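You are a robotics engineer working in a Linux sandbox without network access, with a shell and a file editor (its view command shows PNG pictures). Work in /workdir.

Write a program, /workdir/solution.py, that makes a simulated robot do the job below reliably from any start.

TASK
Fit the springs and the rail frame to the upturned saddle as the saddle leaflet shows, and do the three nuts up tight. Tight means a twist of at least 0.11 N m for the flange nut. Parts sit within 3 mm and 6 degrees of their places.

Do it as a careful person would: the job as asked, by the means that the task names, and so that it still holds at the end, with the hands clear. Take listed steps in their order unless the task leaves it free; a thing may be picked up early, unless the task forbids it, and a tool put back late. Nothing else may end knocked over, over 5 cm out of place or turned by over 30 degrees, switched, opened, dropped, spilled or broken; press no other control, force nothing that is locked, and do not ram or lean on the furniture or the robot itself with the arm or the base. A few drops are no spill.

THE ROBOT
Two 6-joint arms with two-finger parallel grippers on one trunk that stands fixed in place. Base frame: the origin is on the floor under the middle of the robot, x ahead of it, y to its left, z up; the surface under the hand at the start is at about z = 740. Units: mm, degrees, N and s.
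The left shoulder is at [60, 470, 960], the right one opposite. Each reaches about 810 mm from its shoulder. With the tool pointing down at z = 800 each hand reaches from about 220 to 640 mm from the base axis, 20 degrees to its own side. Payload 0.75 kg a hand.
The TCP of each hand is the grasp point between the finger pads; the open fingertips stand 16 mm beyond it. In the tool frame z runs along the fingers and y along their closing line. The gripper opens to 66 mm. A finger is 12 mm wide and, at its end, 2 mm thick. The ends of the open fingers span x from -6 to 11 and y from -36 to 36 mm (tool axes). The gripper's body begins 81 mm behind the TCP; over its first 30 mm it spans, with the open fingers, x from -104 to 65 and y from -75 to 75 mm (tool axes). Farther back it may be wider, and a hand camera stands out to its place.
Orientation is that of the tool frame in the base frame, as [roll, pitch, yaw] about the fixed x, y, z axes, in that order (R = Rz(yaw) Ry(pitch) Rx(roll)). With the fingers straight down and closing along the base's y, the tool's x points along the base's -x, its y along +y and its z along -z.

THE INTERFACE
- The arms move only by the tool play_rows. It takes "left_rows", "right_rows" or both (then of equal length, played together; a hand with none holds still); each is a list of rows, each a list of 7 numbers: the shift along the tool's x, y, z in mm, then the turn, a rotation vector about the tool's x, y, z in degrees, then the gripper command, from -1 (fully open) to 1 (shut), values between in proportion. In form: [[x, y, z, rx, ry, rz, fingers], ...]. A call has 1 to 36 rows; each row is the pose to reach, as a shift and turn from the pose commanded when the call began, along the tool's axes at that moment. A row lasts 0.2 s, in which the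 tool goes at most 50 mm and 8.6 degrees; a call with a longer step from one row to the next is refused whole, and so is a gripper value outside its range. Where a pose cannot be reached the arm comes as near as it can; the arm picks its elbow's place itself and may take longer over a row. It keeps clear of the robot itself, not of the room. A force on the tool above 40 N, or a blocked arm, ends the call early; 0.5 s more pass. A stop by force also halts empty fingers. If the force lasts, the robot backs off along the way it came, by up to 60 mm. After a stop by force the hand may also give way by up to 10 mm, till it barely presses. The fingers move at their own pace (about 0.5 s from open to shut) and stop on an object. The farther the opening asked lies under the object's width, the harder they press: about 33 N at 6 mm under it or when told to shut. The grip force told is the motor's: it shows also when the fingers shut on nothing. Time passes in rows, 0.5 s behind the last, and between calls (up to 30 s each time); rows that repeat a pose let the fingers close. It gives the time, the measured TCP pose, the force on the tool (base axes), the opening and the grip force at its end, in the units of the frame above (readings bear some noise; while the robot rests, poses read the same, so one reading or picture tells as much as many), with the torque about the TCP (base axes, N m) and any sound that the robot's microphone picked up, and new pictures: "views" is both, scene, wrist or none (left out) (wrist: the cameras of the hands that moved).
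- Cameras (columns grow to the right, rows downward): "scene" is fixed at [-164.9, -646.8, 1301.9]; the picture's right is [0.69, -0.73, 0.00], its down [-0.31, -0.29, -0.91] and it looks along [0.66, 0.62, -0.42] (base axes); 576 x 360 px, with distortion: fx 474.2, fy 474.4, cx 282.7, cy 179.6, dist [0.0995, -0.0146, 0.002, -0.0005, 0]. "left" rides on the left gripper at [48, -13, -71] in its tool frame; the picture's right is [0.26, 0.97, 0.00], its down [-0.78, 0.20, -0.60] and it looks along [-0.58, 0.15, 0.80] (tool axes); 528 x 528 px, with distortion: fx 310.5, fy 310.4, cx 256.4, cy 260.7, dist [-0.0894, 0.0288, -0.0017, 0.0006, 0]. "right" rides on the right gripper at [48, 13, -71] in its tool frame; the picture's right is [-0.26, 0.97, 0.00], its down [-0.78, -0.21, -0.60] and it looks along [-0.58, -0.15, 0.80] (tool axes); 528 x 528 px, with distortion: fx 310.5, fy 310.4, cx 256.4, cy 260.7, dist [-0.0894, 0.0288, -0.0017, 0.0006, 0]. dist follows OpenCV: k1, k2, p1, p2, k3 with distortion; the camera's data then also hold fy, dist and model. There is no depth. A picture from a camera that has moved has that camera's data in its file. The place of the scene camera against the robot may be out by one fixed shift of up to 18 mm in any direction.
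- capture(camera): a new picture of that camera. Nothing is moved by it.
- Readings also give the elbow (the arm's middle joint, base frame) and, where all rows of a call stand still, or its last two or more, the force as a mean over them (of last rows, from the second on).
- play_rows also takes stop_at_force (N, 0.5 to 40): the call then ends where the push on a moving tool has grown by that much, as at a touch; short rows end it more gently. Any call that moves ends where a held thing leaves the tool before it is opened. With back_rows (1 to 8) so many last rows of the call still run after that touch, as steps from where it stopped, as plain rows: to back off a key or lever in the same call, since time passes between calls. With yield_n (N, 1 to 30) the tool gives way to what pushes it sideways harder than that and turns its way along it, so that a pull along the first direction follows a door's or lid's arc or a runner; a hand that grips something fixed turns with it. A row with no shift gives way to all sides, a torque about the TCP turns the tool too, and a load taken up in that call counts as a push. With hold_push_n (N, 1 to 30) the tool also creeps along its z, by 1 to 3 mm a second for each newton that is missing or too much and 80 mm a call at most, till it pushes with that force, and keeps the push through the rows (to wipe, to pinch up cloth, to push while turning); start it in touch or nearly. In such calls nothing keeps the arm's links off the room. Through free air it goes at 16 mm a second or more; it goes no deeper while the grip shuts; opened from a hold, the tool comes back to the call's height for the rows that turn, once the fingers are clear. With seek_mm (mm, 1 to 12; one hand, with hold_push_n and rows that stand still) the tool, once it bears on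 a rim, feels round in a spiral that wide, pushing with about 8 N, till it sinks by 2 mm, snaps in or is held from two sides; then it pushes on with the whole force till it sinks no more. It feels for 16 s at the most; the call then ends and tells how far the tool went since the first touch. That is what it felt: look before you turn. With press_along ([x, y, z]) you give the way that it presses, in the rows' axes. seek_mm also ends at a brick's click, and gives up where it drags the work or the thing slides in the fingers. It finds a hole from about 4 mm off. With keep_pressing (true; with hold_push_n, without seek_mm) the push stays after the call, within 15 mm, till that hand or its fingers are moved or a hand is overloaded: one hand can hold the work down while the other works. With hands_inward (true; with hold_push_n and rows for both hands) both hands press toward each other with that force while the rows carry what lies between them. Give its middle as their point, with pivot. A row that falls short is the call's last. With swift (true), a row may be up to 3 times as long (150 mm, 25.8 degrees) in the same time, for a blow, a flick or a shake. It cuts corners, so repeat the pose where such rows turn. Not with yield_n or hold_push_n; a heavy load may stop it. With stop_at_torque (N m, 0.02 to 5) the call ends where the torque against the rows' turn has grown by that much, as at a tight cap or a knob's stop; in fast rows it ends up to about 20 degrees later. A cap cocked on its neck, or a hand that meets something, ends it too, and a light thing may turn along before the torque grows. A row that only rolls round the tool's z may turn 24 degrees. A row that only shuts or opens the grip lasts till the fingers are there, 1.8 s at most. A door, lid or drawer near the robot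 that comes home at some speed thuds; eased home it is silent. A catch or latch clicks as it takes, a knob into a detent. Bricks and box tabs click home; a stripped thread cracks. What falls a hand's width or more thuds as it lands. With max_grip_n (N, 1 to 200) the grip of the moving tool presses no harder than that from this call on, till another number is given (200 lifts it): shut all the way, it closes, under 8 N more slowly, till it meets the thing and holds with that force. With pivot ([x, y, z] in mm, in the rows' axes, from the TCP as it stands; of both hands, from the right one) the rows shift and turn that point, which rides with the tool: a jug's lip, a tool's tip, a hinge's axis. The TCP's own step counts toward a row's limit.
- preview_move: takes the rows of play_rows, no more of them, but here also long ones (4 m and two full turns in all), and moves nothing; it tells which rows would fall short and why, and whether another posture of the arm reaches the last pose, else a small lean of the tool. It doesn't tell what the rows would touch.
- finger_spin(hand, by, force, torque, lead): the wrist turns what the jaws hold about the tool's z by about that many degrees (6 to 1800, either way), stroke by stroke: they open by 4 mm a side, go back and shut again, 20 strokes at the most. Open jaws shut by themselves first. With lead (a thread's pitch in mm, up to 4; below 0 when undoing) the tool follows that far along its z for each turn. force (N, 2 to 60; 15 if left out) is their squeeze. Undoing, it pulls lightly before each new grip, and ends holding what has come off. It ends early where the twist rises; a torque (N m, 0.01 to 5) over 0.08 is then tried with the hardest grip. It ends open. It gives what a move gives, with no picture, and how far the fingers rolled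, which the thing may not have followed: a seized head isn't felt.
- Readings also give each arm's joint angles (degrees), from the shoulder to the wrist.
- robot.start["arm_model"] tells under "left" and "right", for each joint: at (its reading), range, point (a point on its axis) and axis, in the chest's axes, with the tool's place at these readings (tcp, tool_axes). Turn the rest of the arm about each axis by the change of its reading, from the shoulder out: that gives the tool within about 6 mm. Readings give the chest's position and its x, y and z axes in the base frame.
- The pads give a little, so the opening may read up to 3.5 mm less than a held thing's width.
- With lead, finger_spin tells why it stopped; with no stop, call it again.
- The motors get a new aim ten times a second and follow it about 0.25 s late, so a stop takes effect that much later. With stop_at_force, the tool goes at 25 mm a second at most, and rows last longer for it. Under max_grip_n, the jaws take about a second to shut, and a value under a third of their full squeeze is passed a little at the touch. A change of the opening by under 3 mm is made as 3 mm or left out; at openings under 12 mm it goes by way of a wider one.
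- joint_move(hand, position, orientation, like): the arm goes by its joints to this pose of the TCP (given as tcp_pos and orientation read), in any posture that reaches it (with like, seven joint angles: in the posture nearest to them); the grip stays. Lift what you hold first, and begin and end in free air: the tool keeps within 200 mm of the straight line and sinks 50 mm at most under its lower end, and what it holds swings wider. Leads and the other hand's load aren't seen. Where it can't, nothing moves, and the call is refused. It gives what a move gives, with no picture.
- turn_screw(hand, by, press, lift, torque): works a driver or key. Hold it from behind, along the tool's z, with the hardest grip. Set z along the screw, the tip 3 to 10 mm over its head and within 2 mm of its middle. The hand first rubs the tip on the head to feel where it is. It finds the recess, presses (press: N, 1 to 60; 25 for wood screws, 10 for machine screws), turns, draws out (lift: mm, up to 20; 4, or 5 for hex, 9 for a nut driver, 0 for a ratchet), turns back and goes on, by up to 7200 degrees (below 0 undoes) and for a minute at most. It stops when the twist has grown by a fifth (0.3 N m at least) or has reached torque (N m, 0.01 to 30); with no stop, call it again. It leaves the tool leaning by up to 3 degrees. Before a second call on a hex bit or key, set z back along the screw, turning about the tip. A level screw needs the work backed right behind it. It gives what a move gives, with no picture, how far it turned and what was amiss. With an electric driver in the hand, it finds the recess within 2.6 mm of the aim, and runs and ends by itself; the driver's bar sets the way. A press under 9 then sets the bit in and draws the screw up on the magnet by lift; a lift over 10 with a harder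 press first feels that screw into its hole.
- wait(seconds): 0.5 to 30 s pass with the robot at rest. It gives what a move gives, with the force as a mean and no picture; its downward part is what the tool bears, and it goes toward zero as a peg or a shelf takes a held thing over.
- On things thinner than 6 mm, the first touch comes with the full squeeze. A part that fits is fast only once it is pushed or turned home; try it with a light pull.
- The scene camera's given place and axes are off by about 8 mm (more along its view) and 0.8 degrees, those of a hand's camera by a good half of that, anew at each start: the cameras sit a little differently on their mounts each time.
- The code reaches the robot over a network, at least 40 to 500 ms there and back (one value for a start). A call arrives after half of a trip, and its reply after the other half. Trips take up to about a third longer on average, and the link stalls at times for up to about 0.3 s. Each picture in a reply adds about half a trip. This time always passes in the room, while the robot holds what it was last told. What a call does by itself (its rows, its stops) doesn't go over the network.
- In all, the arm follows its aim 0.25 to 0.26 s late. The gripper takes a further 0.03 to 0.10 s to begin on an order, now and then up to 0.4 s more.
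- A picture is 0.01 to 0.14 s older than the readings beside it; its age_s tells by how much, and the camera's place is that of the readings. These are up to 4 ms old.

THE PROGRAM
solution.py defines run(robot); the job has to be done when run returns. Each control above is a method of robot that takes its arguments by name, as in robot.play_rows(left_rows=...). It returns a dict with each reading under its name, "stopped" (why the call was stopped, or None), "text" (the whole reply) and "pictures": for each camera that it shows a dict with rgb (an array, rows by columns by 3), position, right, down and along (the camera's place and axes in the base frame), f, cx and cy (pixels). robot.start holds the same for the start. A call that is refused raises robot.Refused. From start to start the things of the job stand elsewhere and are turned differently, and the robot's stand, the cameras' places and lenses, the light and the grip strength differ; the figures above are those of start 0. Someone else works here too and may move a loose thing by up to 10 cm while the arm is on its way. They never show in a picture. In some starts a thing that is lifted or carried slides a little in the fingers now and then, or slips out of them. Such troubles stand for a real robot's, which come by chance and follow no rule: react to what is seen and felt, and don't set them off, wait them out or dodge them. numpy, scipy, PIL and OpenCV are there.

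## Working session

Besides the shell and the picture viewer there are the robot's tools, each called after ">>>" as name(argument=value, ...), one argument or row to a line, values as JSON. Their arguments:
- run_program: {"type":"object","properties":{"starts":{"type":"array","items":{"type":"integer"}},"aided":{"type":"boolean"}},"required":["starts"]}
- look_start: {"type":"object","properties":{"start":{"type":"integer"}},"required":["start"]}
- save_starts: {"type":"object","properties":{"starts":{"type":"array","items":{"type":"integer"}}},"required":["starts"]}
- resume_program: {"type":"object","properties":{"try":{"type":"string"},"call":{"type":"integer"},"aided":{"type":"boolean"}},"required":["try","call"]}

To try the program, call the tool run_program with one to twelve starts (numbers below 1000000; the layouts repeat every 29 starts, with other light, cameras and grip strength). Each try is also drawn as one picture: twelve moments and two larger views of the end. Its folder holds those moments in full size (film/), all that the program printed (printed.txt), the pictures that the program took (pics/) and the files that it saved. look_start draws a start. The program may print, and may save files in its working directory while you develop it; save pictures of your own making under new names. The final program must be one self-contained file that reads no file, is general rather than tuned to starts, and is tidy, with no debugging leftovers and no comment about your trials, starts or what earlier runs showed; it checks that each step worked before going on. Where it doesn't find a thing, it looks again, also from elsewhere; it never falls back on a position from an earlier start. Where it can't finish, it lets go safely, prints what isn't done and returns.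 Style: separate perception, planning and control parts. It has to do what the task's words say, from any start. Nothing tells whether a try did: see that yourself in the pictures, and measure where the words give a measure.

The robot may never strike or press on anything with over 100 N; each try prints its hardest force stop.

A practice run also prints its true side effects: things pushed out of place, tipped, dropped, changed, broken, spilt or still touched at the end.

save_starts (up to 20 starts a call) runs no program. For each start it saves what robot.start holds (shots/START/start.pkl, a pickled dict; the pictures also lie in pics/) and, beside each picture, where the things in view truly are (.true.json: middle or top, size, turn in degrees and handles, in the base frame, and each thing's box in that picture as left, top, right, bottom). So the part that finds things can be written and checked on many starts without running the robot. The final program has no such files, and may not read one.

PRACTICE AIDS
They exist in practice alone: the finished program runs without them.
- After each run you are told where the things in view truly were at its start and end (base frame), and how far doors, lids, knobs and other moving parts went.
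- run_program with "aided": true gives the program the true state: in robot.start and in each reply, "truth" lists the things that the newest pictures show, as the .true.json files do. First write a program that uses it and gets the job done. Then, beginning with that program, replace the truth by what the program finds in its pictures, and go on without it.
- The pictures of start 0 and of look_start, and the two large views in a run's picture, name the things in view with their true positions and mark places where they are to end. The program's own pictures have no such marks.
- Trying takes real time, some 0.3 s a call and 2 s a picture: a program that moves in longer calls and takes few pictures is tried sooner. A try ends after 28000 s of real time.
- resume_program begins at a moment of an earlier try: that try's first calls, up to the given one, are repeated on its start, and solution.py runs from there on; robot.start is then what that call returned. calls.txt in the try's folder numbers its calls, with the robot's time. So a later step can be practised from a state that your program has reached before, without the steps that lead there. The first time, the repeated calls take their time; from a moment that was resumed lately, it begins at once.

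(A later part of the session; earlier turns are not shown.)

```bash
cd /workdir && cat src/60_scene.py
```

```text
# ======================================================================================
# Perception: finding the saddle and the parts, and keeping track of them
# ======================================================================================

Sighting = namedtuple("Sighting", "pose share count")


def evidence_layer(picture, name, gap=7):
    """From 0 to 1, how much each pixel looks like grey metal, brass, an edge, or coils up to `gap` pixels apart."""
    if (name, gap) not in picture.evidence:
        if name == "brass":
            layer = np.minimum((picture.warm - picture.wood - 0.08) / 0.2, (picture.yellow - 0.06) / 0.12)
        elif name == "grey":
            layer = (picture.wood - picture.warm - 0.06) / 0.14
        elif name == "edge":
            slopes = np.hypot(*np.gradient(np.log(picture.bright)))
            layer = cv2.GaussianBlur(np.minimum(slopes / 0.05, 1), (0, 0), 1.2)
        else:
            warmth, pattern = picture.coil_layers(gap)
            busy = np.clip((cv2.blur(pattern, (5, 5)) - 0.08) / 0.12, 0, 1)
            grey = np.clip((picture.wood - warmth - 0.06) / 0.14, 0, 1)
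            layer = grey * (busy if name == "coil" else 1 - 0.6 * busy)
        picture.evidence[name, gap] = np.clip(layer, 0, 1).astype(np.float32)
    return picture.evidence[name, gap]


class Map:
    """What some pictures show over a rectangle of the board's plane, level by level."""

    CELL, LEVEL, MARGIN = 2.0, 3.0, 56

    def __init__(self, pictures, low, high):
        self.pictures, self.low, self.levels = pictures, np.asarray(low, float), {}
        self.shape = np.ceil(np.subtract(high, low) / self.CELL).astype(int)
        cells = np.stack(np.meshgrid(*(np.arange(-self.MARGIN, n + self.MARGIN) for n in self.shape), indexing="ij"), -1)
        self.grid = self.low + self.CELL * cells

    def level(self, name, z):
        key = name, round(z / self.LEVEL)
        if key not in self.levels:
            points = np.dstack([self.grid, np.full(self.grid.shape[:2], key[1] * self.LEVEL)])
            total, weight = np.zeros((2, *points.shape[:2]), np.float32)
            for picture in self.pictures:
                pixels = picture.project(points)
                nearness = picture.shows(pixels) * (200 / np.linalg.norm(points - picture.eye, axis=-1)) ** 2
                total += nearness * picture.sample(evidence_layer(picture, name), pixels)
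                weight += nearness
            self.levels[key] = total / np.maximum(weight, 1e-6), (weight > 0).astype(np.float32)
        return self.levels[key]

    def _mean(self, name, probes):
        total, seen = np.zeros((2, *self.shape), np.float32)
        for x, y, z in probes:
            i, j = np.clip(np.rint(np.array([x, y]) / self.CELL).astype(int) + self.MARGIN, 0, 2 * self.MARGIN)
            values, shown = self.level(name, z)
            total += values[i:i + self.shape[0], j:j + self.shape[1]]
            seen += shown[i:i + self.shape[0], j:j + self.shape[1]]
        return total / np.maximum(seen, 0.75 * len(probes))

    def peaks(self, name, inside, outside, attitudes, count, apart):
        """The best poses, with their scores, among the attitudes shifted anywhere in the rectangle."""
        scores = np.array([self._mean(name, carry(attitude, inside)) - self._mean(name, carry(attitude, outside))
                           for attitude in attitudes])
        which, best = scores.argmax(0), scores.max(0)
        places = self.grid[self.MARGIN:-self.MARGIN, self.MARGIN:-self.MARGIN]
        found = []
        for _ in range(count):
            cell = np.unravel_index(best.argmax(), best.shape)
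            found.append((float(best[cell]), shifted(attitudes[which[cell]], np.r_[places[cell], 0])))
            best[np.linalg.norm(places - places[cell], axis=-1) < apart] = -1
        return found


def saddle_guesses(picture):
    """Poses of the saddle that would explain a picture whose own pose is as the motors read it."""
    plate = Prism(PLATE, 0, 0, IRON)
    grid = np.array([(x, y, PLATE_TOP) for x in range(-72, 73, 12) for y in range(62, 110, 9)], float)
    core = np.all([plate.covers(grid + shift) for shift in circle(6) * 4], 0)
    nose = [(x, y, PLATE_TOP) for x in (-11, 11) for y in (-104, -92, -79)]
    leather = [(x, y, PLATE_TOP) for x, y in mirrored([(0, 57), (20, 51), (40, 45), (60, 40), (0, 30), (0, 0), (0, -30),
                                                       (0, -60), (30, 120), (60, 115), (85, 98), (96, 70), (25, -90)])]
    picture.wood = float(np.median(picture.warm[picture.free]))
    seen = Map([picture], picture.eye[:2] - (120, 380), picture.eye[:2] + (380, 380))
    attitudes = [flat_pose(0, 0, TABLE_Z + BOARD_THICKNESS, yaw) for yaw in np.arange(-30, 31, 3)]
    return seen.peaks("grey", np.r_[grid[core], nose], np.array(leather), attitudes, 6, 14)


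class Scene:
    """What is known of the board, the saddle and the parts."""

    LOW, HIGH = -BOARD_HALF - (75, 60), BOARD_HALF + (45, 60)
    SLIDES = np.eye(6)[:, [0, 1, 5]]
    BARE_WOOD = np.array([(x, y, 0) for x in range(-140, 141, 14) for y in range(-360, 361, 14)
                          if abs(y) > 140 or abs(x + 25) > 65 + 0.5 * max(y + 20, 0)], float)

    def __init__(self):
        self.board, self.saddle = board_body(), saddle_body()
        self.loose, self.fitted = [], []
        self.shunned = []       # pairs of an arm and a pose of its tool at which a move has failed
        self.surroundings, self.saddle_doubt = surroundings(), np.diag([0.5, 0.5, 0.2]) ** 2

    def bodies(self, but=None):
        return [body for body in [self.board, self.saddle] + self.loose + self.fitted if body is not but]

    def obstacles(self, but=None):
        """Balls (x, y, z, radius) that cover everything standing on the table."""
        return np.concatenate([self.surroundings] + [np.c_[body.surface()] for body in self.bodies(but)])

    def judge_wood(self, picture, otherwise):
        pixels = picture.project(self.BARE_WOOD)
        pixels = pixels[picture.shows(pixels)]
        picture.wood = float(np.median(picture.sample(picture.warm, pixels[None]))) if len(pixels) > 25 else otherwise

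    def locate_camera(self, picture, spread, held=lambda camera: []):
        """Fits the camera's pose and, with it, where the saddle has slid to between its pegs."""
        def sight(camera, saddle):
            picture.pose = camera
            riding = [self.saddle.at(saddle)] + [part.at(saddle @ part.place) for part in self.fitted if part.sharp]
            lying = [body for body in [self.board] + self.loose if body.sharp]
            edges = clear_edges(picture, riding + lying, [body for body in self.bodies() if not body.sharp] + held(camera))
            return [(edges, np.c_[-edges.slopes(picture.eye),
                                  edges.slopes(saddle[:3, 3]) * (edges.owners < len(riding))[:, None]])]

        start = picture.pose
        fit = Fit(sight, [start, self.saddle.pose], block_diag(spread, self.SLIDES @ np.linalg.cholesky(self.saddle_doubt)))
        picture.pose = start
        return fit

    def follow_saddle(self, fit):
        self.saddle.pose = fit.poses[1]
        for part in self.fitted:
            part.pose = self.saddle.pose @ part.place
        self.saddle_doubt = self.SLIDES.T @ fit.covariance[6:, 6:] @ self.SLIDES + np.diag([0.15, 0.15, 0.06]) ** 2

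    def add_fitted(self, part, place):
        """A nut keeps the yaw that it was seen to have."""
        yaw = bearing((inverse(self.saddle.pose) @ part.pose)[:3, 0]) if part.kind is NUT else 0.0
        part.place = place @ flat_pose(0, 0, 0, yaw)
        part.pose = self.saddle.pose @ part.place
        self.fitted.append(part)

    def saddle_touched(self):
        self.saddle_doubt = self.saddle_doubt + np.diag([1.2, 1.2, 0.6]) ** 2

    def refit(self, part, pictures, shift=2.0, rise=1.0, tilt=1.0, yaw=4.0):
        """The part's pose from pictures, near where it is thought to be."""
        spread = np.diag([shift, shift, rise, tilt, tilt, yaw if part.kind.period else 0.0])
        if part.lying:
            spread[5, 5] = yaw
        middle = carry(part.pose, (0, 0, part.kind.height / 2)) - part.pose[:3, 3]
        spread[:3] += np.radians(np.cross(middle, spread[3:].T)).T
        return fit_body(part, pictures, self.bodies(but=part), spread)

    def pin_down(self, part, pictures, doubt):
        """As refit, but a part that rests in one of the usual ways is put just so: a picture tells depth poorly."""
        if part.lying and not part.sharp:
            return find_lying_spring(part, pictures)
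        best = free = self.refit(part, pictures, doubt, doubt / 2, doubt / 2 + 0.5, doubt)
        shift, best_share = 1.5 if part.sharp else 3.0, 0.0
        spread = self.SLIDES * (shift, shift, 3.0 if part.kind.period else 0.0)
        for where in resting_poses(Part(part.kind, free.pose), pictures[0].eye):
            rise, tilt = abs(where[2, 3] - free.pose[2, 3]), angle_between(where[:3, 2], free.pose[:3, 2])
            needed = 0.6 if not part.sharp else 0.8 if rise < 4 and tilt < 7 else 0.92
            if rise < 15 and tilt < (17 if part.sharp else 28):
                fit = fit_body(part.at(where), pictures, self.bodies(but=part), spread)
                if fit.share > max(best_share, needed * free.share):
                    best, best_share = fit, fit.share
        return best

    def find_on_saddle(self, part, pictures):
        """The pose of a part near where it ought to be on the saddle; None if the pictures do not show it there."""
        kind = part.kind
        if kind is LOWER_CUP:
            return part.pose if shows_rings(part, pictures[0], self.saddle) else None
        fit = self.refit(part, pictures, *((1.5, 3.0, 3.0, 20.0 if kind is NUT else 1.0) if part.sharp else (3.0, 5.0, 4.0)))
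        if (fit.share + filling(Part(kind, fit.pose), pictures)) / 2 < 1.2 * kind.least_share:
            return None
        miss = Part(kind, fit.pose).middle - part.middle
        centred_by_collar = not part.sharp and abs(miss[2]) < 3 and length(miss[:2]) < 7
        return part.pose if centred_by_collar else fit.pose

    def discover(self, kind, pictures, wanted):
        """Adds to the loose parts those of a kind that the pictures show plainly. Gives guesses at more."""
        sighted = self._sight_parts(kind, pictures, Map(pictures, self.LOW, self.HIGH), wanted, False)
        plain = [part for part, share in sighted if share > kind.least_share + (0.05 if part.sharp else 0.25)
                 and (part.seated or kind in (FRAME, LARGE_SPRING, NOSE_SPRING))]
        self._add_loose(plain, wanted)
        return [part for part, _ in sighted if not self.overlaps(part)]

    def discover_near(self, kind, pictures, wanted, spot, reach):
        """Adds to the loose parts those of a kind that close pictures show round a spot, however they have fallen."""
        sighted = self._sight_parts(kind, pictures, Map(pictures, spot[:2] - reach, spot[:2] + reach), wanted, True)
        self._add_loose([part for part, share in sighted if share > part.least_share], wanted)

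    def _add_loose(self, parts, wanted):
        limit = len(self.loose) + wanted
        for part in parts:
            if len(self.loose) < limit and not self.overlaps(part):
                self.loose.append(part)

    def _sight_parts(self, kind, pictures, seen, wanted, fallen):
        """Parts that would explain the map, the likeliest first, each with the share of its outline that is seen."""
        found = []
        for *clue, least_score in clues(kind, fallen):
            peaks = seen.peaks(*clue, wanted + 6, min(kind.radius / 2 + 8, 30))
            guesses = [(score, Part(kind, where)) for score, where in peaks]
            guesses = [(score, part) for score, part in guesses if score > least_score and not self.overlaps(part)]
            for score, part in guesses[:wanted + 3]:
                views = best_views(part, pictures)
                if views:
                    part, share = self._make_out(part, views, fallen)
                    found.append((share + (0.5 if part.sharp else 0.1) * score, part, share))
        return [(part, share) for _, part, share in sorted(found, key=lambda entry: -entry[0])]

    def _make_out(self, part, views, fallen):
        """The part that a rough guess turns out to be, and the share of its outline that is seen."""
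        def best_from(starts):
            doubts = (2.5, 0.8 if fallen else 4.0, 5.0, 20.0) if part.kind is NUT else (4.0, 4.0, 5.0, 5.0)
            fits = [self.refit(Part(part.kind, where), views, *doubts) for where in starts]
            least_count = 0.7 * max(fit.count for fit in fits) + 1
            return max(fits, key=lambda fit: fit.support / max(fit.count, least_count)).pose

        if not part.lying:
            part.pose = best_from(fallen_poses(part) if fallen else [part.pose])
        if part.kind is LOWER_CUP and not shows_spigot(part, views):
            part = Part(UPPER_CUP, part.pose @ pose(-5 * Z_AXIS))
            part.pose = best_from([part.pose])
        fit = self.pin_down(part, views, 3.0)
        part.pose, share = fit.pose, fit.share * (fit.count >= 25)
        return part, min(share, Part.STANDING_SPRING_SHARE + 0.02) if part.lying and not part.sharp else share

    def overlaps(self, part):
        """Whether something known stands where the part would be."""
        core = carry(part.pose, part.kind.inside)
        studs = carry(self.saddle.pose, STUD_TIPS)
        posts = np.array([solid.centre for solid in self.board.solids if isinstance(solid, Disc)])
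        if part.kind is not FRAME and np.linalg.norm((np.r_[studs, posts] - core.mean(0))[:, :2], axis=1).min() < 11:
            return True
        if part.kind.period <= 60 and np.mean(core[:, 2] < floor_height(part.middle) - 2) >= 0.25:
            return True
        for other in self.loose + self.fitted:
            gaps = np.linalg.norm((core[:, None] - carry(other.pose, other.kind.inside))[..., :2], axis=2).min(1)
            middle = length((core.mean(0) - carry(other.pose, other.kind.inside).mean(0))[:2])
            if np.mean(gaps < 6) > 0.5 or (other.kind.period == 0 and middle < other.kind.radius):
                return True
        return False


def filling(part, pictures):
    """How much of the part's body looks like its metal."""
    values = []
    for picture in pictures:
        pixels = picture.project(carry(part.pose, part.kind.inside))
        values += list(picture.sample(evidence_layer(picture, part.kind.evidence), pixels[None])[0, picture.shows(pixels)])
    return float(np.mean(values)) if len(values) > 4 else 0.0


def shows_spigot(cup, pictures):
    """Whether a cup has the ring of a spigot on its upper side; the other side is quite plain."""
    spokes = circle(32)[:, None] * np.arange(8.5, 18.1, 0.5)[:, None] + 7 * Z_AXIS
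    marks = [0.0]
    for picture in pictures:
        pixels = picture.project(carry(cup.pose, spokes))
        values = cv2.blur(np.log(picture.sample(picture.bright, pixels)), (1, 3))[picture.shows(pixels).all(1)]
        plain = np.linspace(values[:, :3].mean(1), values[:, -3:].mean(1), values.shape[1]).T
        marks += list(np.abs(values - plain).max(1))
    return np.median(marks) > 0.055


def find_lying_spring(spring, pictures):
    """A spring on its side mirrors the table at its flanks, so it is found by the band of lights along its back."""
    kind = spring.kind
    middle, axis = carry(spring.pose, kind.height / 2 * Z_AXIS), unit(spring.pose[:3, 2] * (1, 1, 0))
    grid = np.array(list(itertools.product(np.linspace(-1, 1, 31), np.linspace(-1, 1, 15))))
    band, share, count = np.all(np.abs(grid) < (0.75, 0.45), 1), 0.0, 0
    layers = [evidence_layer(picture, "coil", int(np.clip(2100 / length(picture.eye - middle), 7, 21))) for picture in pictures]
    for _ in range(5):
        middle[2] = floor_height(middle) + kind.radius
        offsets = grid * (kind.height / 2 + 6, kind.radius + 3) @ np.array([axis, np.cross(Z_AXIS, axis)])
        shown, weights = np.zeros((2, len(grid)))
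        for picture, layer in zip(pictures, layers):
            pixels = picture.project(middle + offsets + 0.3 * kind.radius * Z_AXIS)
            shown += picture.shows(pixels)
            weights += picture.shows(pixels) * picture.sample(layer, pixels[None])[0]
        weights /= np.maximum(shown, 1)
        share, count = 0.6 * weights[band].sum() / max(np.count_nonzero(shown[band]), 1), np.count_nonzero(shown)
        if np.mean(shown[band] > 0) < 0.97 or share < 0.1:
            break
        middle += np.average(offsets, 0, weights)
        longest = np.linalg.eigh(np.cov(offsets.T, aweights=weights))[1][:, -1]
        axis = longest * np.sign(longest @ axis)
    rotation = turn(swing(spring.pose[:3, 2], axis)) @ spring.pose[:3, :3]
    return Sighting(pose(middle - axis * kind.height / 2, rotation), share, count)


def shows_rings(cup, picture, saddle):
    """Whether the faint rims of a lower cup stand out on the plate, which is of the same iron."""
    contrasts = []
    for radius, z in ((21.0, 3.0), (12.8, 9.0)):
        spokes = carry(cup.pose, circle(48)[:, None] * (radius + np.linspace(-3.75, 3.75, 31))[:, None] + z * Z_AXIS)
        pixels, sights = picture.project(spokes), spokes[:, 15] - picture.eye
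        hidden = [struck < np.linalg.norm(sights, axis=1) - 12 for _, struck in saddle.strikes(picture.eye, unit(sights))]
        clear = picture.shows(pixels).all(1) & ~np.any(hidden, 0)
        values = np.log(picture.sample(picture.bright, pixels))
        slopes = np.abs(cv2.blur(values[:, 2:] - values[:, :-2], (1, 3)))[clear]
        contrasts.append(np.median(slopes[:, 10:19].max(1) / (np.median(slopes, 1) + 0.002)) if clear.sum() > 10 else 0.0)
    return np.mean(contrasts) > max(1.7, 330 / length(picture.eye - cup.pose[:3, 3]))


def sits(where, place):
    """Whether a part is at its place, as far as a picture can tell."""
    miss = twist_between(where, place)
    return length(miss[:2]) < 3.5 and abs(miss[2]) < 3.5 and angle_between(where[:3, 2], place[:3, 2]) < 6


def resting_poses(part, eye):
    """Poses of rest that look like the part's own from the eye: square on a support, or leaning off the board's edge."""
    kind = part.kind
    mark = kind.height * (0.5 if part.sharp else 1.0) * Z_AXIS      # the point of it that is seen best
    sight, upright = carry(part.pose, mark) - eye, turn(swing(part.pose[:3, 2], Z_AXIS)) @ part.pose[:3, :3]

    def on_sight(rotation, z):
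        """The flatter the line of sight, the less a change of height is put down to a slide along it."""
        place, way = eye + sight - rotation @ mark, unit(sight)
        place += (z - place[2]) * way[2] / (way[2] ** 2 + 0.25 ** 2) * way
        return pose((*place[:2], z), rotation)

    def overhang(where):
        return np.r_[where[:2, 3] - np.clip(where[:2, 3], -BOARD_HALF, BOARD_HALF), 0]

    floors = set() if kind is FRAME else {-BOARD_THICKNESS, 0.0, HOLLOW_FLOOR, PLATE_TOP}
    for z in {z for _, _, z in SEATS.get(kind, ())} | floors:
        where = on_sight(upright, z)
        if support_height(kind, where[:3, 3]) == z and (z >= 0 or length(overhang(where)) > kind.radius - 3):
            yield where
    if kind is LARGE_SPRING:
        away = unit(overhang(on_sight(upright, -6)))
        where = on_sight(turn(LEAN * np.cross(Z_AXIS, away)) @ upright, kind.radius * np.sin(np.radians(LEAN)) - BOARD_THICKNESS)
        if 5 < length(overhang(where)) < kind.radius + 3:
            yield where


def clues(kind, fallen):
    """What to look for in a map: a layer, probes inside and outside the part, its poses over the origin, a least score."""
    levels = (0, 7, 15, 23, 31) if fallen else (0, 7)
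    if kind is FRAME:
        rests = [FRAME_LYING] + [pose(z * Z_AXIS) for z in (24, 36) if fallen]
        groups = [[flat_pose(0, 0, 0, yaw) @ rest for yaw in range(0, 360, 3) for rest in rests],
                  [pose(FRAME_ON_POSTS[2, 3] * Z_AXIS)]]
    elif kind.evidence == "coil":
        on_side = pose((-kind.height / 2, 0, kind.radius - 3), turn(90 * Y_AXIS))
        groups = [[pose(z * Z_AXIS) for z in (0, -BOARD_THICKNESS, PLATE_TOP)[:2 + fallen]],
                  [flat_pose(0, 0, z, yaw) @ on_side for yaw in range(0, 180, 15) for z in (0, PLATE_TOP)[:1 + fallen]]]
    else:
        groups = [[flat_pose(0, 0, z, yaw) for yaw in (range(0, 180, 4) if kind is BRACE else [0]) for z in levels]]
    found = [(kind.evidence, kind.inside, kind.outside, group, kind.least_score - 0.07 * fallen) for group in groups]
    if kind is LOWER_CUP and fallen:        # on the plate, which is of the same iron, only its bore and rim show
        rims, faces = (np.r_[ring_probes(inner, [9], 12), ring_probes(outer, [3], 12)] for inner, outer in ((4.5, 21), (8.5, 17)))
        found.append(("edge", rims, faces, [pose(z * Z_AXIS) for z in (PLATE_TOP, PLATE_TOP + 6)], 0.15))
    return found


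def fallen_poses(part):
    """How a fallen part that seems to stand there may lie: a nut also on its head or side, any other part aslant."""
    if part.kind is not NUT:
        return [part.pose] + [turned_about(part.pose, part.middle, 20 * axis) for axis in circle(6)]
    ground = np.r_[part.middle[:2], support_height(NUT, part.middle)]
    return [tilted(NUT, ground + z * Z_AXIS, tilt, yaw)
            for tilt, z, period in ((0, 6.0, 60), (180, 5.5, 60), (98, 8.0, 360)) for yaw in range(0, period, 30)]


def best_views(part, pictures, count=3):
    """The pictures that show the most of a part, and largest."""
    points = carry(part.pose, part.kind.inside)
    shares = [np.mean(picture.shows(picture.project(points))) for picture in pictures]
    worth = [share ** 2 / length(picture.eye - points.mean(0)) for share, picture in zip(shares, pictures)]
    return [pictures[k] for k in np.argsort(worth)[::-1][:count] if shares[k] > 0.45]
```

```bash
cd /workdir && ls runs/047_start262 && cat runs/047_start262/printed.txt | head -40 && grep -n "" runs/047_start262/trace.txt | sed -n '60,140p' | cut -c1-220
```

```text
calls.txt
ck_0.pkl
ck_101.pkl
ck_147.pkl
ck_195.pkl
ck_243.pkl
ck_289.pkl
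ck_342.pkl
ck_38.pkl
ck_58.pkl
film
film.png
log.pkl
pics
printed.txt
solution.py
source.py
trace.txt
c55 Setback: the right arm was stopped on its way (stopped in row 19 (right hand): the held thing left the tool; the commanded pose is now the measured one).
c100 Setback: no lower spring cup is found that can be put the right way up.
c146 Setback: no lower spring cup is found that can be put the right way up.
c194 Setback: no lower spring cup is found that can be put the right way up.
c242 Setback: no lower spring cup is found that can be put the right way up.
c288 Setback: no lower spring cup is found that can be put the right way up.
c341 Setback: no lower spring cup is found that can be put the right way up.
c389 Setback: no lower spring cup is found that can be put the right way up.
undone 11
real time 1491
60:  r c20 t76 rt155 tip [-107.4 -49.6 50.1] err [0.9 1.3 2.6 0.3 -0.1 -0.1] q [54 -53 97 -32 38 79] F [-0 1 -1] tw -0.08 op 27.2
61:  _align [9.0, 4.0]
62:  r c21 t79 rt158 tip [-107.4 -49.4 17.6] err [0.9 1.3 0.9 0.3 -0.1 -0.2] q [54 -49 97 -36 34 85] F [3 5 -1] tw -0.02 op 27.2
63:  see#21 right share 0.40 n 117 d [2.1 0.3 0.6 -0.2 -0.1 0.0] |u| 1.2 sd [0.92 1.05 0.73] saddle [-0.0 -0.0 0.1]
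64:    fit(_find_in_hand) #21 share 0.65 n 110 d [0.6 0.0 -0.5 -0.2 -1.1 -0.0] at [-105.0 -49.2 10.5] tilt [-1.2 0.1]
65:    fit(_find_in_hand) #21 share 0.68 n 111 d [1.2 -0.1 -1.0 -0.4 -1.6 0.3] at [-104.4 -49.3 9.9] tilt [-1.7 0.3]
66:    IN HAND True hold [-1.2 -0.1 2.6 0.3 -1.4 0.0] miss [-3.0 -1.8 -10.5 0.1 1.2 0.2]
67:  _lower [1.0]
68:  r c22 t82 rt160 tip [-109.2 -51.2 8.1] err [-1.0 -0.2 0.4 -0.1 0.2 0.1] q [54 -48 98 -35 33 83] F [-1 -1 -2] tw -0.01 op 27.2
69:  see#22 right share 0.46 n 89 d [0.0 -0.0 -0.0 -0.0 0.0 -0.0] |u| 0.4 sd [0.90 1.11 0.61] saddle [-0.3 -0.1 0.0]
70:    fit(_find_in_hand) #22 share 0.71 n 110 d [0.7 -0.1 -0.5 -0.2 -0.5 0.0] at [-109.1 -51.4 0.2] tilt [0.4 0.2]
71:    fit(_find_in_hand) #22 share 0.75 n 94 d [0.6 -0.2 -0.5 -0.4 -0.5 0.3] at [-109.1 -51.4 0.3] tilt [0.4 0.3]
72:    IN HAND True hold [-1.2 -0.2 2.6 0.3 -1.2 -0.0] miss [1.1 0.4 -0.2 0.2 -0.4 -0.0]
73:  _let_go []
74:  r c23 t84 rt162 tip [-108.7 -51.0 8.3] err [0.5 0.2 0.3 0.0 -0.1 -0.0] q [54 -48 98 -35 33 83] F [2 3 -1] tw -0.09 op 27.2
75:  set_opening 38.5 c24 t85 rt163 -> 38.4 gf 0.1
76:  r c25 t87 rt166 tip [-109.0 -51.6 51.8] err [-0.5 -0.6 -1.5 -0.2 0.2 -0.1] q [54 -54 97 -29 39 77] F [2 4 -2] tw -0.05 op 38.4
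77:  see#25 right share 0.54 n 325 d [0.6 -0.0 0.1 -0.0 0.1 -0.3] |u| 1.4 sd [0.21 0.42 0.34] saddle [-0.2 -0.3 -0.2]
78:    fit(pin_down) #25 share 0.85 n 97 d [0.0 -0.0 -0.2 -0.1 -0.9 -0.0] at [-109.0 -51.4 0.0] tilt [-0.5 0.3]
79:    fit(_resight) #25 share 0.82 n 107 d [0.0 -0.0 0.0 0.0 0.0 0.0] at [-109.1 -51.4 0.0] tilt [-0.0 0.0]
80:PLAN lower spring cup right cost 2.0+0.7 pitch 25->25 yaw 0->45 from [-109.1 -51.4 0.0] to [35.0 79.5 28.0]
81:  r c26 t90 rt168 tip [-106.2 -50.4 61.3] err [1.0 1.0 0.4 0.1 -0.1 -0.1] q [54 -55 97 -32 39 79] F [5 7 -1] tw -0.07 op 66.0
82:  see#26 right share 0.58 n 465 d [0.1 -0.3 0.1 0.2 0.4 -0.3] |u| 3.5 sd [0.14 0.23 0.24] saddle [-0.0 -0.5 -0.5]
83:    fit(pin_down) #26 share 0.86 n 100 d [-0.0 -0.0 -0.1 -0.2 -0.3 -0.0] at [-109.1 -51.4 -0.1] tilt [-0.3 0.2]
84:    fit(_resight) #26 share 0.86 n 108 d [0.0 -0.0 0.0 0.0 0.0 0.0] at [-109.1 -51.4 0.0] tilt [0.0 -0.0]
85:  r c27 t93 rt170 tip [-107.3 -50.6 16.3] err [-0.0 0.7 0.5 0.1 0.0 -0.0] q [54 -49 99 -39 33 87] F [2 3 -1] tw -0.06 op 38.1
86:  see#27 right share 0.55 n 234 d [-0.4 0.2 -0.2 -0.1 0.2 0.1] |u| 1.7 sd [0.16 0.26 0.28] saddle [-0.0 -0.6 -0.6]
87:    fit(pin_down) #27 share 0.78 n 103 d [0.2 -0.0 -0.2 -0.2 -0.1 0.0] at [-109.0 -51.4 -0.2] tilt [-0.1 0.2]
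88:    fit(_resight) #27 share 0.76 n 108 d [-0.0 -0.0 0.0 0.0 0.0 0.0] at [-109.1 -51.4 0.0] tilt [0.0 -0.0]
89:  r c28 t95 rt172 tip [-107.3 -50.7 6.5] err [-0.1 0.7 0.6 0.1 -0.2 0.3] q [54 -48 99 -41 32 89] F [1 -0 -1] tw -0.06 op 38.1
90:  set_opening 0 c29 t96 rt173 -> 27.2 gf 33.2
91:  r c30 t99 rt176 tip [-107.1 -51.0 36.3] err [0.0 -0.3 -0.2 0.0 -0.1 -0.2] q [54 -52 99 -37 35 84] F [2 4 -2] tw -0.06 op 27.2
92:  see#30 right share 0.48 n 155 d [0.1 -0.2 0.6 -0.0 -0.0 -0.1] |u| 1.1 sd [0.32 0.41 0.24] saddle [-0.1 -0.6 -0.6]
93:    fit(_find_in_hand) #30 share 0.55 n 110 d [1.0 -0.3 -0.5 -0.4 -0.8 0.0] at [-107.9 -51.5 29.9] tilt [-1.0 0.3]
94:    fit(_find_in_hand) #30 share 0.59 n 108 d [1.8 -0.5 -1.1 -0.9 -1.6 1.0] at [-107.1 -51.8 29.3] tilt [-1.7 0.8]
95:    IN HAND hold [-0.4 -0.3 1.5 0.5 -0.7 0.1]
96:  r c31 t103 rt180 tip [33.9 80.4 135.3] err [-1.9 0.1 -1.0 -0.2 0.1 0.1] q [44 -30 35 3 62 -2] F [5 3 1] tw 0.01 op 27.2
97:  _thread [84.2]
98:  _align [88.7, 0.7]
99:  r c32 t105 rt183 tip [35.9 80.6 124.6] err [-0.3 -0.3 0.9 -0.0 -0.0 -0.1] q [44 -29 36 3 60 -2] F [-11 -11 -3] tw -0.00 op 27.2
100:  see#32 right share 0.68 n 327 d [-0.5 -0.3 -0.0 -0.0 0.1 0.0] |u| 1.1 sd [0.37 0.32 0.38] saddle [-0.3 -0.7 -0.5]
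101:    fit(_find_in_hand) #32 share 0.69 n 110 d [0.6 0.2 -0.3 -0.2 0.2 0.0] at [35.0 79.4 117.5] tilt [0.7 0.4]
102:    fit(_find_in_hand) #32 share 0.69 n 110 d [0.8 0.3 -0.5 -0.2 0.1 0.2] at [35.1 79.5 117.3] tilt [0.6 0.4]
103:    IN HAND True hold [-0.5 -0.4 1.6 0.4 0.0 0.1] miss [-0.3 0.1 -89.5 0.4 -0.7 0.1]
104:  r c33 t107 rt186 tip [36.2 81.2 125.4] err [0.4 0.1 0.5 0.0 -0.1 0.0] q [44 -29 36 3 60 -2] F [3 2 1] tw 0.06 op 27.2
105:  see#33 right share 0.68 n 318 d [0.0 0.0 0.1 0.0 -0.0 -0.0] |u| 0.4 sd [0.33 0.25 0.31] saddle [-0.3 -0.8 -0.5]
106:    fit(_find_in_hand) #33 share 0.64 n 110 d [0.6 0.3 -0.4 0.1 -0.1 0.0] at [36.0 80.4 118.3] tilt [0.5 0.1]
107:    fit(_find_in_hand) #33 share 0.64 n 110 d [0.7 0.4 -0.5 0.1 -0.2 0.2] at [36.1 80.4 118.2] tilt [0.4 0.1]
108:    IN HAND True hold [-0.5 -0.4 1.7 0.3 -0.0 0.1] miss [-1.3 -0.9 -90.3 0.1 -0.5 0.2]
109:  _dip [15.1]
110:  r c34 t111 rt191 tip [36.2 79.4 114.1] err [1.4 -0.3 3.7 0.2 -0.2 -0.1] q [44 -28 36 3 60 -2] F [-10 -10 -2] tw -0.03 op 27.2
111:  see#34 right share 0.66 n 327 d [-0.1 -0.0 -0.4 0.0 0.0 -0.0] |u| 0.9 sd [0.31 0.26 0.31] saddle [-0.2 -1.4 -0.3]
112:    fit(_find_in_hand) #34 share 0.67 n 110 d [0.6 0.3 -0.3 0.6 -0.9 0.0] at [35.7 78.5 106.6] tilt [0.5 0.2]
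113:    fit(_find_in_hand) #34 share 0.68 n 109 d [0.8 0.4 -0.5 0.6 -1.0 0.4] at [35.9 78.6 106.4] tilt [0.3 0.2]
114:    IN HAND True hold [-0.6 -0.4 1.7 0.4 -1.0 0.1] miss [-1.2 0.5 -78.6 0.2 -0.5 0.5]
115:  _lower [4.0]
116:  r c35 t115 rt201 tip [36.5 79.5 35.2] err [1.6 -0.4 -0.0 0.1 -0.1 -0.1] q [44 -23 42 3 49 -3] F [13 12 -1] tw -0.02 op 27.2
117:  see#35 right share 0.59 n 182 d [-1.1 1.3 -0.1 0.1 -0.0 0.2] |u| 2.2 sd [0.35 0.32 0.18] saddle [-0.4 0.1 -0.2]
118:    fit(_find_in_hand) #35 share 0.41 n 91 d [-0.2 -0.0 0.5 0.6 -0.8 -0.0] at [34.4 79.6 28.8] tilt [-0.5 -0.4]
119:    fit(_find_in_hand) #35 share 0.42 n 91 d [-0.4 -0.2 0.8 0.4 -0.8 0.1] at [34.2 79.5 29.0] tilt [-0.5 -0.2]
120:    IN HAND True hold [-0.2 -0.1 0.6 0.5 -1.4 0.1] miss [-0.3 1.0 -0.8 -0.4 0.5 0.0]
121:  _let_go []
122:  r c36 t117 rt205 tip [35.3 80.5 35.3] err [-0.1 -0.2 0.2 -0.1 0.1 0.1] q [44 -23 42 3 49 -3] F [-5 -5 -2] tw -0.01 op 27.2
123:  set_opening 38.5 c37 t120 rt208 -> 38.4 gf 0.1
124:  r c38 t122 rt210 tip [35.5 79.4 67.0] err [-0.6 -1.4 -3.6 -0.3 0.1 0.1] q [44 -26 41 3 53 -3] F [12 12 -2] tw 0.05 op 38.4
125:  see#38 right share 0.66 n 333 d [0.4 -0.7 -0.2 -0.1 -0.1 -0.1] |u| 1.6 sd [0.29 0.28 0.21] saddle [-0.4 -1.3 -0.1]
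126:  ON SADDLE lower spring cup [0.0 0.0 0.0 0.0 0.0 0.0]
127:STEP fit lower spring cup on the near stud c38 t122 rt210
128:PLAN lower spring cup right cost 1.8+2.1 pitch 35->35 yaw 60->60 from [-19.9 189.6 8.0] to [36.0 -255.0 0.0]
129:  r c39 t127 rt215 tip [-17.8 192.2 72.4] err [0.6 0.4 2.5 0.0 -0.2 0.1] q [53 -20 32 8 45 -11] F [2 3 -0] tw -0.03 op 66.0
130:  see#39 right share 0.66 n 336 d [-1.0 0.6 -0.6 -0.0 0.3 0.2] |u| 2.2 sd [0.19 0.14 0.29] saddle [-0.4 -1.3 -0.1]
131:    fit(pin_down) #39 share 0.67 n 115 d [0.2 0.3 -0.4 0.2 -0.1 -0.0] at [-19.8 189.9 7.6] tilt [-0.1 -0.2]
132:    fit(_resight) #39 share 0.29 n 103 d [1.7 -0.2 0.0 0.0 0.0 0.0] at [-14.6 193.7 0.0] tilt [-0.0 0.0]
133:    fit(_resight) #39 share 0.66 n 115 d [-0.0 -0.0 0.0 0.0 0.0 0.0] at [-20.0 189.6 8.0] tilt [-0.0 0.0]
134:  r c40 t130 rt217 tip [-18.4 191.6 25.8] err [0.2 -0.2 0.9 -0.0 0.1 0.0] q [53 -16 33 9 40 -12] F [-0 -1 0] tw 0.03 op 38.1
135:  see#40 right share 0.65 n 183 d [-0.1 -0.2 0.1 -0.1 -0.1 0.1] |u| 1.3 sd [0.18 0.17 0.28] saddle [-0.4 -1.3 -0.1]
136:    fit(pin_down) #40 share 0.66 n 136 d [0.3 0.2 -0.2 0.3 0.1 -0.0] at [-19.8 189.8 7.8] tilt [0.1 -0.3]
137:    fit(_resight) #40 share 0.27 n 116 d [2.7 3.1 0.0 0.0 0.0 0.0] at [-11.3 199.6 0.0] tilt [0.0 -0.0]
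138:    fit(_resight) #40 share 0.65 n 137 d [-0.1 -0.0 0.0 0.0 0.0 0.0] at [-19.9 189.6 8.0] tilt [0.0 -0.0]
139:  r c41 t132 rt221 tip [-18.7 192.1 15.0] err [-0.1 0.3 0.2 0.1 0.0 -0.0] q [53 -15 33 9 38 -12] F [0 1 -0] tw 0.02 op 38.1
140:  set_opening 0 c42 t134 rt223 -> 27.2 gf 33.2
```

```bash
cd /workdir && grep -n "" runs/047_start262/trace.txt | sed -n '170,260p' | cut -c1-220; ls runs/047_start262/pics | head -80
```

```text
170:    fit(_resight) #50 share 0.83 n 116 d [0.1 -0.0 0.0 0.0 0.0 0.0] at [35.2 -253.2 0.0] tilt [0.0 0.0]
171:  r c51 t161 rt256 tip [35.3 -253.8 14.1] err [-0.4 -0.8 0.1 -0.0 0.1 0.1] q [14 -42 80 2 48 -2] F [2 -0 -1] tw -0.00 op 38.1
172:  see#51 right share 0.65 n 199 d [-0.6 -0.1 -0.1 -0.0 -0.0 -0.0] |u| 1.3 sd [0.18 0.22 0.29] saddle [-0.4 -1.3 -0.1]
173:    fit(pin_down) #51 share 0.68 n 96 d [-0.2 0.0 0.2 -0.2 -0.8 0.0] at [35.0 -253.1 0.2] tilt [-0.8 0.2]
174:    fit(_resight) #51 share 0.63 n 109 d [0.3 -0.1 0.0 0.0 0.0 0.0] at [35.3 -253.2 0.0] tilt [-0.0 -0.0]
175:  r c52 t163 rt259 tip [37.2 -252.8 4.1] err [1.4 0.3 0.0 0.0 -0.1 0.1] q [14 -40 80 2 47 -2] F [5 1 2] tw 0.08 op 38.1
176:  set_opening 0 c53 t165 rt263 -> 26.5 gf 33.0
177:  r c54 t167 rt266 tip [35.7 -252.8 31.7] err [-1.5 -0.1 -2.5 -0.1 0.3 -0.0] q [14 -44 80 2 51 -2] F [2 1 -3] tw 0.04 op 26.5
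178:  see#54 right share 0.80 n 85 d [0.1 -0.2 -0.1 -0.0 -0.1 0.1] |u| 0.7 sd [0.23 0.31 0.36] saddle [-0.4 -1.3 -0.1]
179:    fit(_find_in_hand) #54 share 0.61 n 91 d [0.1 -0.0 -0.2 0.2 -0.2 0.0] at [33.9 -253.5 27.2] tilt [-0.0 -0.1]
180:    fit(_find_in_hand) #54 share 0.61 n 92 d [0.1 -0.1 -0.3 0.3 -0.3 0.1] at [33.9 -253.6 27.2] tilt [-0.1 -0.2]
181:    IN HAND hold [1.6 -0.1 0.2 -0.1 -0.1 0.0]
182:   c55 TEXT {} stopped in row 19 (right hand): the held thing left the tool; the commanded pose is now the measured one |  []
183:  r c55 t173 rt271 tip [-85.3 79.9 134.0] err [-1.2 -0.3 -0.6 -0.1 0.1 -0.1] q [53 -32 37 2 82 7] F [2 2 -0] tw -0.00 op 0.0 STOPPED
184:SAY c55 t173 rt271 Setback: the right arm was stopped on its way (stopped in row 19 (right hand): the held thing left the tool; the commanded pose is now the measured one).
185:JOB recover c55 t173 rt271
186:  set_opening 14.0 c56 t174 rt273 -> 13.9 gf 0.1
187:  r c57 t176 rt274 tip [-85.5 79.1 142.1] err [-0.2 -0.8 -1.9 -0.4 0.2 -0.1] q [53 -32 35 1 84 7] F [-7 -9 -4] tw 0.04 op 13.9
188:  jump r c58 t177 rt274 tip [-85.5 79.1 142.3] err [-0.0 0.0 0.2 0.0 0.0 -0.0]
189:STEP fit lower spring cup on the near stud c58 t177 rt274
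190:JOB survey c58 t177 rt274
191:  r c59 t182 rt277 tip [-183.3 -290.3 244.3] err [1.0 1.4 -0.6 0.2 0.0 -0.0] q [18 -97 107 2 81 18] F [-1 0 -1] tw -0.00 op 13.9
192:  l c60 t186 rt281 tip [-148.8 176.0 208.6] err [1.5 1.7 -0.3 0.5 -0.1 0.3] q [-56 -50 55 3 89 -0] F [2 -3 0] tw -0.04 op 66.0
193:  see#60 left share 0.74 n 1480 d [0.7 -0.0 0.4 -0.0 0.0 -0.0] |u| 1.0 sd [0.29 0.30 0.25] saddle [-0.2 -1.1 -0.0]
194:  l c61 t189 rt283 tip [-6.7 200.0 188.4] err [0.5 1.3 0.3 0.1 -0.1 0.0] q [-43 -46 51 3 73 -0] F [-3 3 -2] tw -0.00 op 66.0
195:  see#61 left share 0.81 n 519 d [-0.1 -0.7 0.0 -0.1 0.0 -0.0] |u| 1.0 sd [0.36 0.42 0.28] saddle [-0.2 -1.1 -0.1]
196:  l c62 t192 rt286 tip [20.8 334.9 210.4] err [-1.5 0.1 1.6 0.2 -0.1 0.0] q [-28 -45 47 3 93 -1] F [1 0 -0] tw -0.03 op 66.0
197:  see#62 left share 0.89 n 239 d [-0.2 0.4 -0.4 0.1 0.0 -0.0] |u| 0.4 sd [0.58 0.65 0.44] saddle [-0.2 -1.1 -0.1]
198:  l c63 t195 rt289 tip [-162.1 363.1 208.7] err [0.2 -0.1 -0.3 0.2 -0.0 0.1] q [-39 -79 96 3 77 -1] F [4 -3 0] tw -0.01 op 66.0
199:  see#63 left share 0.78 n 751 d [0.2 0.7 0.4 -0.0 0.1 0.1] |u| 1.0 sd [0.41 0.44 0.64] saddle [-0.2 -1.0 -0.2]
200:  l c64 t199 rt291 tip [-176.7 468.2 244.0] err [-0.8 -1.1 -0.2 0.2 0.1 -0.1] q [-22 -96 107 3 78 -21] F [-1 0 0] tw 0.02 op 66.0
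201:  r c65 t202 rt294 tip [-156.1 -98.4 201.8] err [-1.5 -2.1 0.2 -0.2 0.2 -0.1] q [45 -66 81 2 82 -2] F [-4 -4 -3] tw -0.02 op 66.0
202:  see#65 right share 0.66 n 1084 d [1.5 0.3 -1.2 -0.1 -0.2 0.1] |u| 2.1 sd [0.32 0.34 0.28] saddle [-0.3 -0.7 -0.1]
203:  r c66 t206 rt297 tip [10.0 -87.2 192.4] err [-0.8 -1.2 1.8 -0.1 0.2 -0.0] q [33 -46 51 3 82 -2] F [-10 -8 -4] tw -0.02 op 66.0
204:  see#66 right share 0.71 n 487 d [-0.5 0.5 0.0 0.0 -0.0 0.0] |u| 0.9 sd [0.33 0.38 0.23] saddle [-0.3 -0.6 -0.1]
205:  r c67 t209 rt300 tip [22.5 -253.6 201.2] err [0.8 0.1 -0.6 -0.0 -0.2 0.0] q [15 -52 59 2 90 -2] F [1 1 -1] tw 0.04 op 66.0
206:  see#67 right share 0.68 n 446 d [0.6 -0.2 0.1 -0.0 -0.2 -0.0] |u| 0.9 sd [0.37 0.54 0.27] saddle [-0.3 -0.5 -0.1]
207:  r c68 t212 rt303 tip [-148.6 -311.1 200.3] err [0.6 0.9 -1.4 -0.0 0.1 0.3] q [13 -85 105 2 77 -2] F [3 1 -0] tw -0.06 op 66.0
208:  see#68 right share 0.70 n 748 d [0.4 -0.7 -0.4 -0.1 0.1 -0.0] |u| 1.0 sd [0.32 0.43 0.40] saddle [-0.3 -0.5 -0.1]
209:  r c69 t217 rt307 tip [-134.8 81.3 99.0] err [-1.2 -0.1 1.2 0.0 0.3 -0.2] q [62 -40 60 -13 67 68] F [-3 -6 -2] tw 0.00 op 66.0
210:  see#69 right share 0.74 n 467 d [-2.3 -1.3 1.8 -0.1 0.1 0.0] |u| 3.4 sd [0.35 0.34 0.45] saddle [-0.2 -0.3 -0.3]
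211:  r c70 t221 rt311 tip [-100.9 58.0 107.3] err [-0.3 -0.5 1.1 -0.3 0.2 -0.1] q [53 -33 44 2 81 -2] F [-2 -2 -1] tw 0.01 op 66.0
212:  see#70 right share 0.70 n 633 d [1.8 0.8 -0.8 0.1 -0.1 0.0] |u| 3.3 sd [0.24 0.24 0.24] saddle [-0.3 -0.8 -0.2]
213:  r c71 t226 rt315 tip [-70.1 34.9 94.6] err [0.3 0.3 -2.7 -0.1 -0.1 0.0] q [44 -39 58 17 67 -71] F [1 1 -2] tw 0.02 op 66.0
214:  see#71 right share 0.70 n 700 d [-0.7 1.0 0.1 -0.1 0.2 0.0] |u| 2.0 sd [0.30 0.27 0.21] saddle [-0.4 -0.9 -0.2]
215:  SIGHTED rail frame far 1 r[-119 -260 27]t12:0.68 r[-185 -249 27]t9:0.16 r[-159 -311 25]t12:0.12 r[-33 -17 49]t14:0.12
216:  FOUND rail frame [-117.3 -262.4 14.8] [-11 -6 15]
217:  SIGHTED large spring far 2 l[-173 16 21]t0:0.61 l[-173 16 21]t0:0.61 l[-173 16 21]t0:0.61 l[19 259 30]t0:0.57 l[-178 10 11]t90:0.45
218:  FOUND large spring [-172.9 16.2 -9.0] [0 -0 0]
219:  FOUND large spring [19.4 259.0 0.0] [-0 -0 0]
220:  SIGHTED lower spring cup far 3 u[-20 330 8]t0:0.76 u[-96 330 8]t0:0.74 u[-225 -209 -3]t2:0.26 u[-224 -212 10]t3:0.28 u[-224 -175 7]t3:0.20 l[-80 -355 4]t0:0.14
221:  FOUND upper spring cup [-20.2 329.8 4.0] [0 0 0]
222:  FOUND upper spring cup [-95.5 329.7 4.0] [0 -0 -0]
223:  SIGHTED cross brace far 1 c[71 285 11]t0:0.81 c[-225 -229 10]t0:0.27 c[-222 -200 9]t0:0.05 c[-225 -152 2]t0:0.00
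224:  FOUND cross brace [70.6 285.2 9.0] [-0 -0 90]
225:  SIGHTED nose spring far 1 n[-172 268 11]t0:0.48 n[-171 268 11]t0:0.49 n[-171 268 3]t90:0.45 n[-192 30 3]t90:0.45
226:  SIGHTED flange nut far 3 f[75 -177 14]t0:0.61 f[75 -239 14]t0:0.60 f[75 -302 14]t0:0.61
227:  FOUND flange nut [75.0 -177.2 8.0] [-0 0 8]
228:  FOUND flange nut [75.5 -239.3 8.0] [-0 0 -3]
229:  FOUND flange nut [75.1 -301.7 8.0] [0 0 6]
230:  r c72 t250 rt376 tip [-263.0 -197.0 75.3] err [1.3 1.4 0.4 0.2 -0.2 0.2] q [55 -84 134 -14 39 81] F [2 3 -0] tw -0.01 op 66.0
231:  see#72 right share 0.67 n 797 d [0.0 -2.0 -0.3 -0.1 -0.1 0.1] |u| 2.1 sd [0.25 0.31 0.39] saddle [-0.4 -0.9 -0.2]
232:  r c73 t254 rt380 tip [-240.7 -221.0 83.1] err [-1.2 -0.6 -0.1 -0.1 0.2 -0.0] q [39 -79 125 3 51 -2] F [-2 -2 -2] tw 0.00 op 66.0
233:  see#73 right share 0.64 n 854 d [0.6 0.5 0.5 -0.1 0.2 -0.1] |u| 2.6 sd [0.21 0.23 0.36] saddle [-0.8 -0.8 -0.2]
234:  r c74 t258 rt383 tip [-220.3 -249.1 75.4] err [0.7 0.1 0.5 0.1 0.0 -0.0] q [24 -84 133 18 40 -84] F [2 1 -1] tw 0.05 op 66.0
235:  see#74 right share 0.57 n 664 d [-0.4 0.9 0.4 -0.1 0.3 0.1] |u| 2.7 sd [0.28 0.16 0.36] saddle [-0.9 -0.8 -0.2]
236:  SIGHTED lower spring cup near 1 u[-282 -229 23]t24:0.11
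237:  r c75 t265 rt389 tip [-263.9 -201.0 88.5] err [-0.1 0.4 1.3 0.2 -0.1 -0.2] q [54 -87 133 -12 43 80] F [0 -1 2] tw -0.05 op 66.0
238:  see#75 right share 0.68 n 767 d [0.1 -1.5 -0.7 -0.1 -0.1 0.0] |u| 1.6 sd [0.26 0.32 0.42] saddle [-0.9 -0.8 -0.2]
239:  r c76 t269 rt393 tip [-240.3 -225.2 94.6] err [-1.2 -1.0 -1.1 -0.2 0.1 0.1] q [39 -82 125 2 53 -2] F [-3 -1 -2] tw 0.01 op 66.0
240:  see#76 right share 0.64 n 886 d [0.2 0.4 0.4 0.0 0.0 -0.0] |u| 1.4 sd [0.21 0.23 0.37] saddle [-1.2 -0.7 -0.2]
241:  r c77 t273 rt396 tip [-218.8 -252.3 88.3] err [2.1 1.1 0.9 -0.1 -0.4 -0.0] q [23 -86 132 17 43 -83] F [5 3 1] tw 0.02 op 66.0
242:  see#77 right share 0.58 n 714 d [-0.3 0.5 0.7 0.0 0.2 -0.0] |u| 1.7 sd [0.27 0.15 0.37] saddle [-1.3 -0.8 -0.2]
243:  SIGHTED lower spring cup near 1 
244:  SIGHTED lower spring cup near 1 u[-192 67 15]t22:0.18 u[-183 156 34]t29:0.15 u[-189 107 41]t25:0.13
245:  r c78 t282 rt404 tip [-188.2 -288.7 238.8] err [-0.7 -0.6 -2.6 -0.0 0.3 -0.1] q [20 -97 109 2 80 19] F [-2 -2 -3] tw 0.01 op 66.0
246:  l c79 t288 rt408 tip [-158.9 314.4 96.3] err [0.5 1.3 1.0 0.3 -0.2 0.2] q [-40 -69 108 -10 47 74] F [-2 2 -1] tw 0.05 op 66.0
247:  see#79 left share 0.65 n 610 d [-0.7 -1.2 -0.2 -0.1 0.5 -0.2] |u| 1.3 sd [0.34 0.13 0.37] saddle [-1.1 -0.9 -0.2]
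248:  l c80 t292 rt411 tip [-186.2 287.7 104.9] err [-0.0 1.6 0.3 0.2 0.1 -0.1] q [-51 -64 98 3 60 -0] F [-0 -1 -0] tw -0.03 op 66.0
249:  see#80 left share 0.71 n 977 d [-0.2 -0.3 -0.5 -0.0 -0.0 0.1] |u| 1.8 sd [0.24 0.22 0.26] saddle [-0.8 -0.6 -0.2]
250:  l c81 t296 rt415 tip [-215.8 264.1 95.3] err [1.9 -0.5 -0.3 -0.0 -0.0 0.1] q [-62 -69 108 15 46 -74] F [4 -6 -1] tw -0.04 op 66.0
251:  see#81 left share 0.81 n 394 d [-0.7 -0.9 0.5 -0.2 0.1 -0.1] |u| 1.1 sd [0.42 0.55 0.75] saddle [-0.8 -0.6 -0.2]
252:  SIGHTED nose spring near 1 n[-172 269 11]t0:0.65 n[-172 269 11]t0:0.65 n[-170 266 3]t90:0.44 n[-170 266 3]t90:0.44
253:  FOUND nose spring [-172.4 268.6 -9.0] [-0 -0 -0]
254:  l c82 t307 rt426 tip [-161.7 107.8 143.5] err [1.1 1.0 2.0 0.3 -0.1 0.1] q [-63 -37 45 6 86 30] F [-3 8 -1] tw -0.03 op 66.0
255:  see#82 left share 0.71 n 988 d [0.3 0.2 0.5 0.1 -0.1 0.1] |u| 1.0 sd [0.33 0.26 0.29] saddle [-0.7 -0.7 -0.1]
256:  l c83 t310 rt429 tip [-169.1 249.1 141.8] err [-0.4 -0.9 0.4 0.1 -0.0 0.0] q [-54 -62 86 5 69 29] F [2 -1 -1] tw 0.01 op 66.0
257:  see#83 left share 0.71 n 1253 d [-0.1 -0.3 -0.5 0.1 0.0 0.0] |u| 1.3 sd [0.22 0.19 0.25] saddle [-0.5 -0.9 -0.1]
258:  l c84 t313 rt432 tip [-176.9 391.8 142.4] err [0.4 -0.1 0.7 0.1 -0.3 -0.1] q [-39 -79 111 6 62 29] F [3 -3 -0] tw -0.06 op 66.0
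259:  see#84 left share 0.68 n 1400 d [-0.5 0.4 0.0 0.1 0.1 0.0] |u| 0.8 sd [0.25 0.17 0.39] saddle [-0.6 -0.9 -0.2]
260:  l c85 t316 rt435 tip [-43.4 391.0 141.5] err [-0.2 2.3 -0.3 0.2 0.1 0.2] q [-27 -60 83 5 69 29] F [2 0 -0] tw 0.02 op 66.0
000_left.json
000_left.png
000_right.json
000_right.png
000_scene.json
000_scene.png
003_left.json
003_left.png
004_left.json
004_left.png
006_left.json
006_left.png
007_left.json
007_left.png
009_left.json
009_left.png
013_right.json
013_right.png
014_right.json
014_right.png
016_right.json
016_right.png
017_right.json
017_right.png
019_right.json
019_right.png
020_right.json
020_right.png
022_right.json
022_right.png
026_right.json
026_right.png
029_right.json
029_right.png
030_right.json
030_right.png
034_right.json
034_right.png
036_right.json
036_right.png
037_right.json
037_right.png
041_right.json
041_right.png
044_right.json
044_right.png
046_right.json
046_right.png
047_right.json
047_right.png
048_right.json
048_right.png
052_right.json
052_right.png
054_right.json
054_right.png
055_right.json
055_right.png
059_right.json
059_right.png
062_right.json
062_right.png
063_right.json
063_right.png
067_right.json
067_right.png
068_right.json
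068_right.png
069_right.json
069_right.png
073_right.json
073_right.png
081_left.json
081_left.png
082_left.json
082_left.png
083_left.json
083_left.png
085_left.json
085_left.png
```

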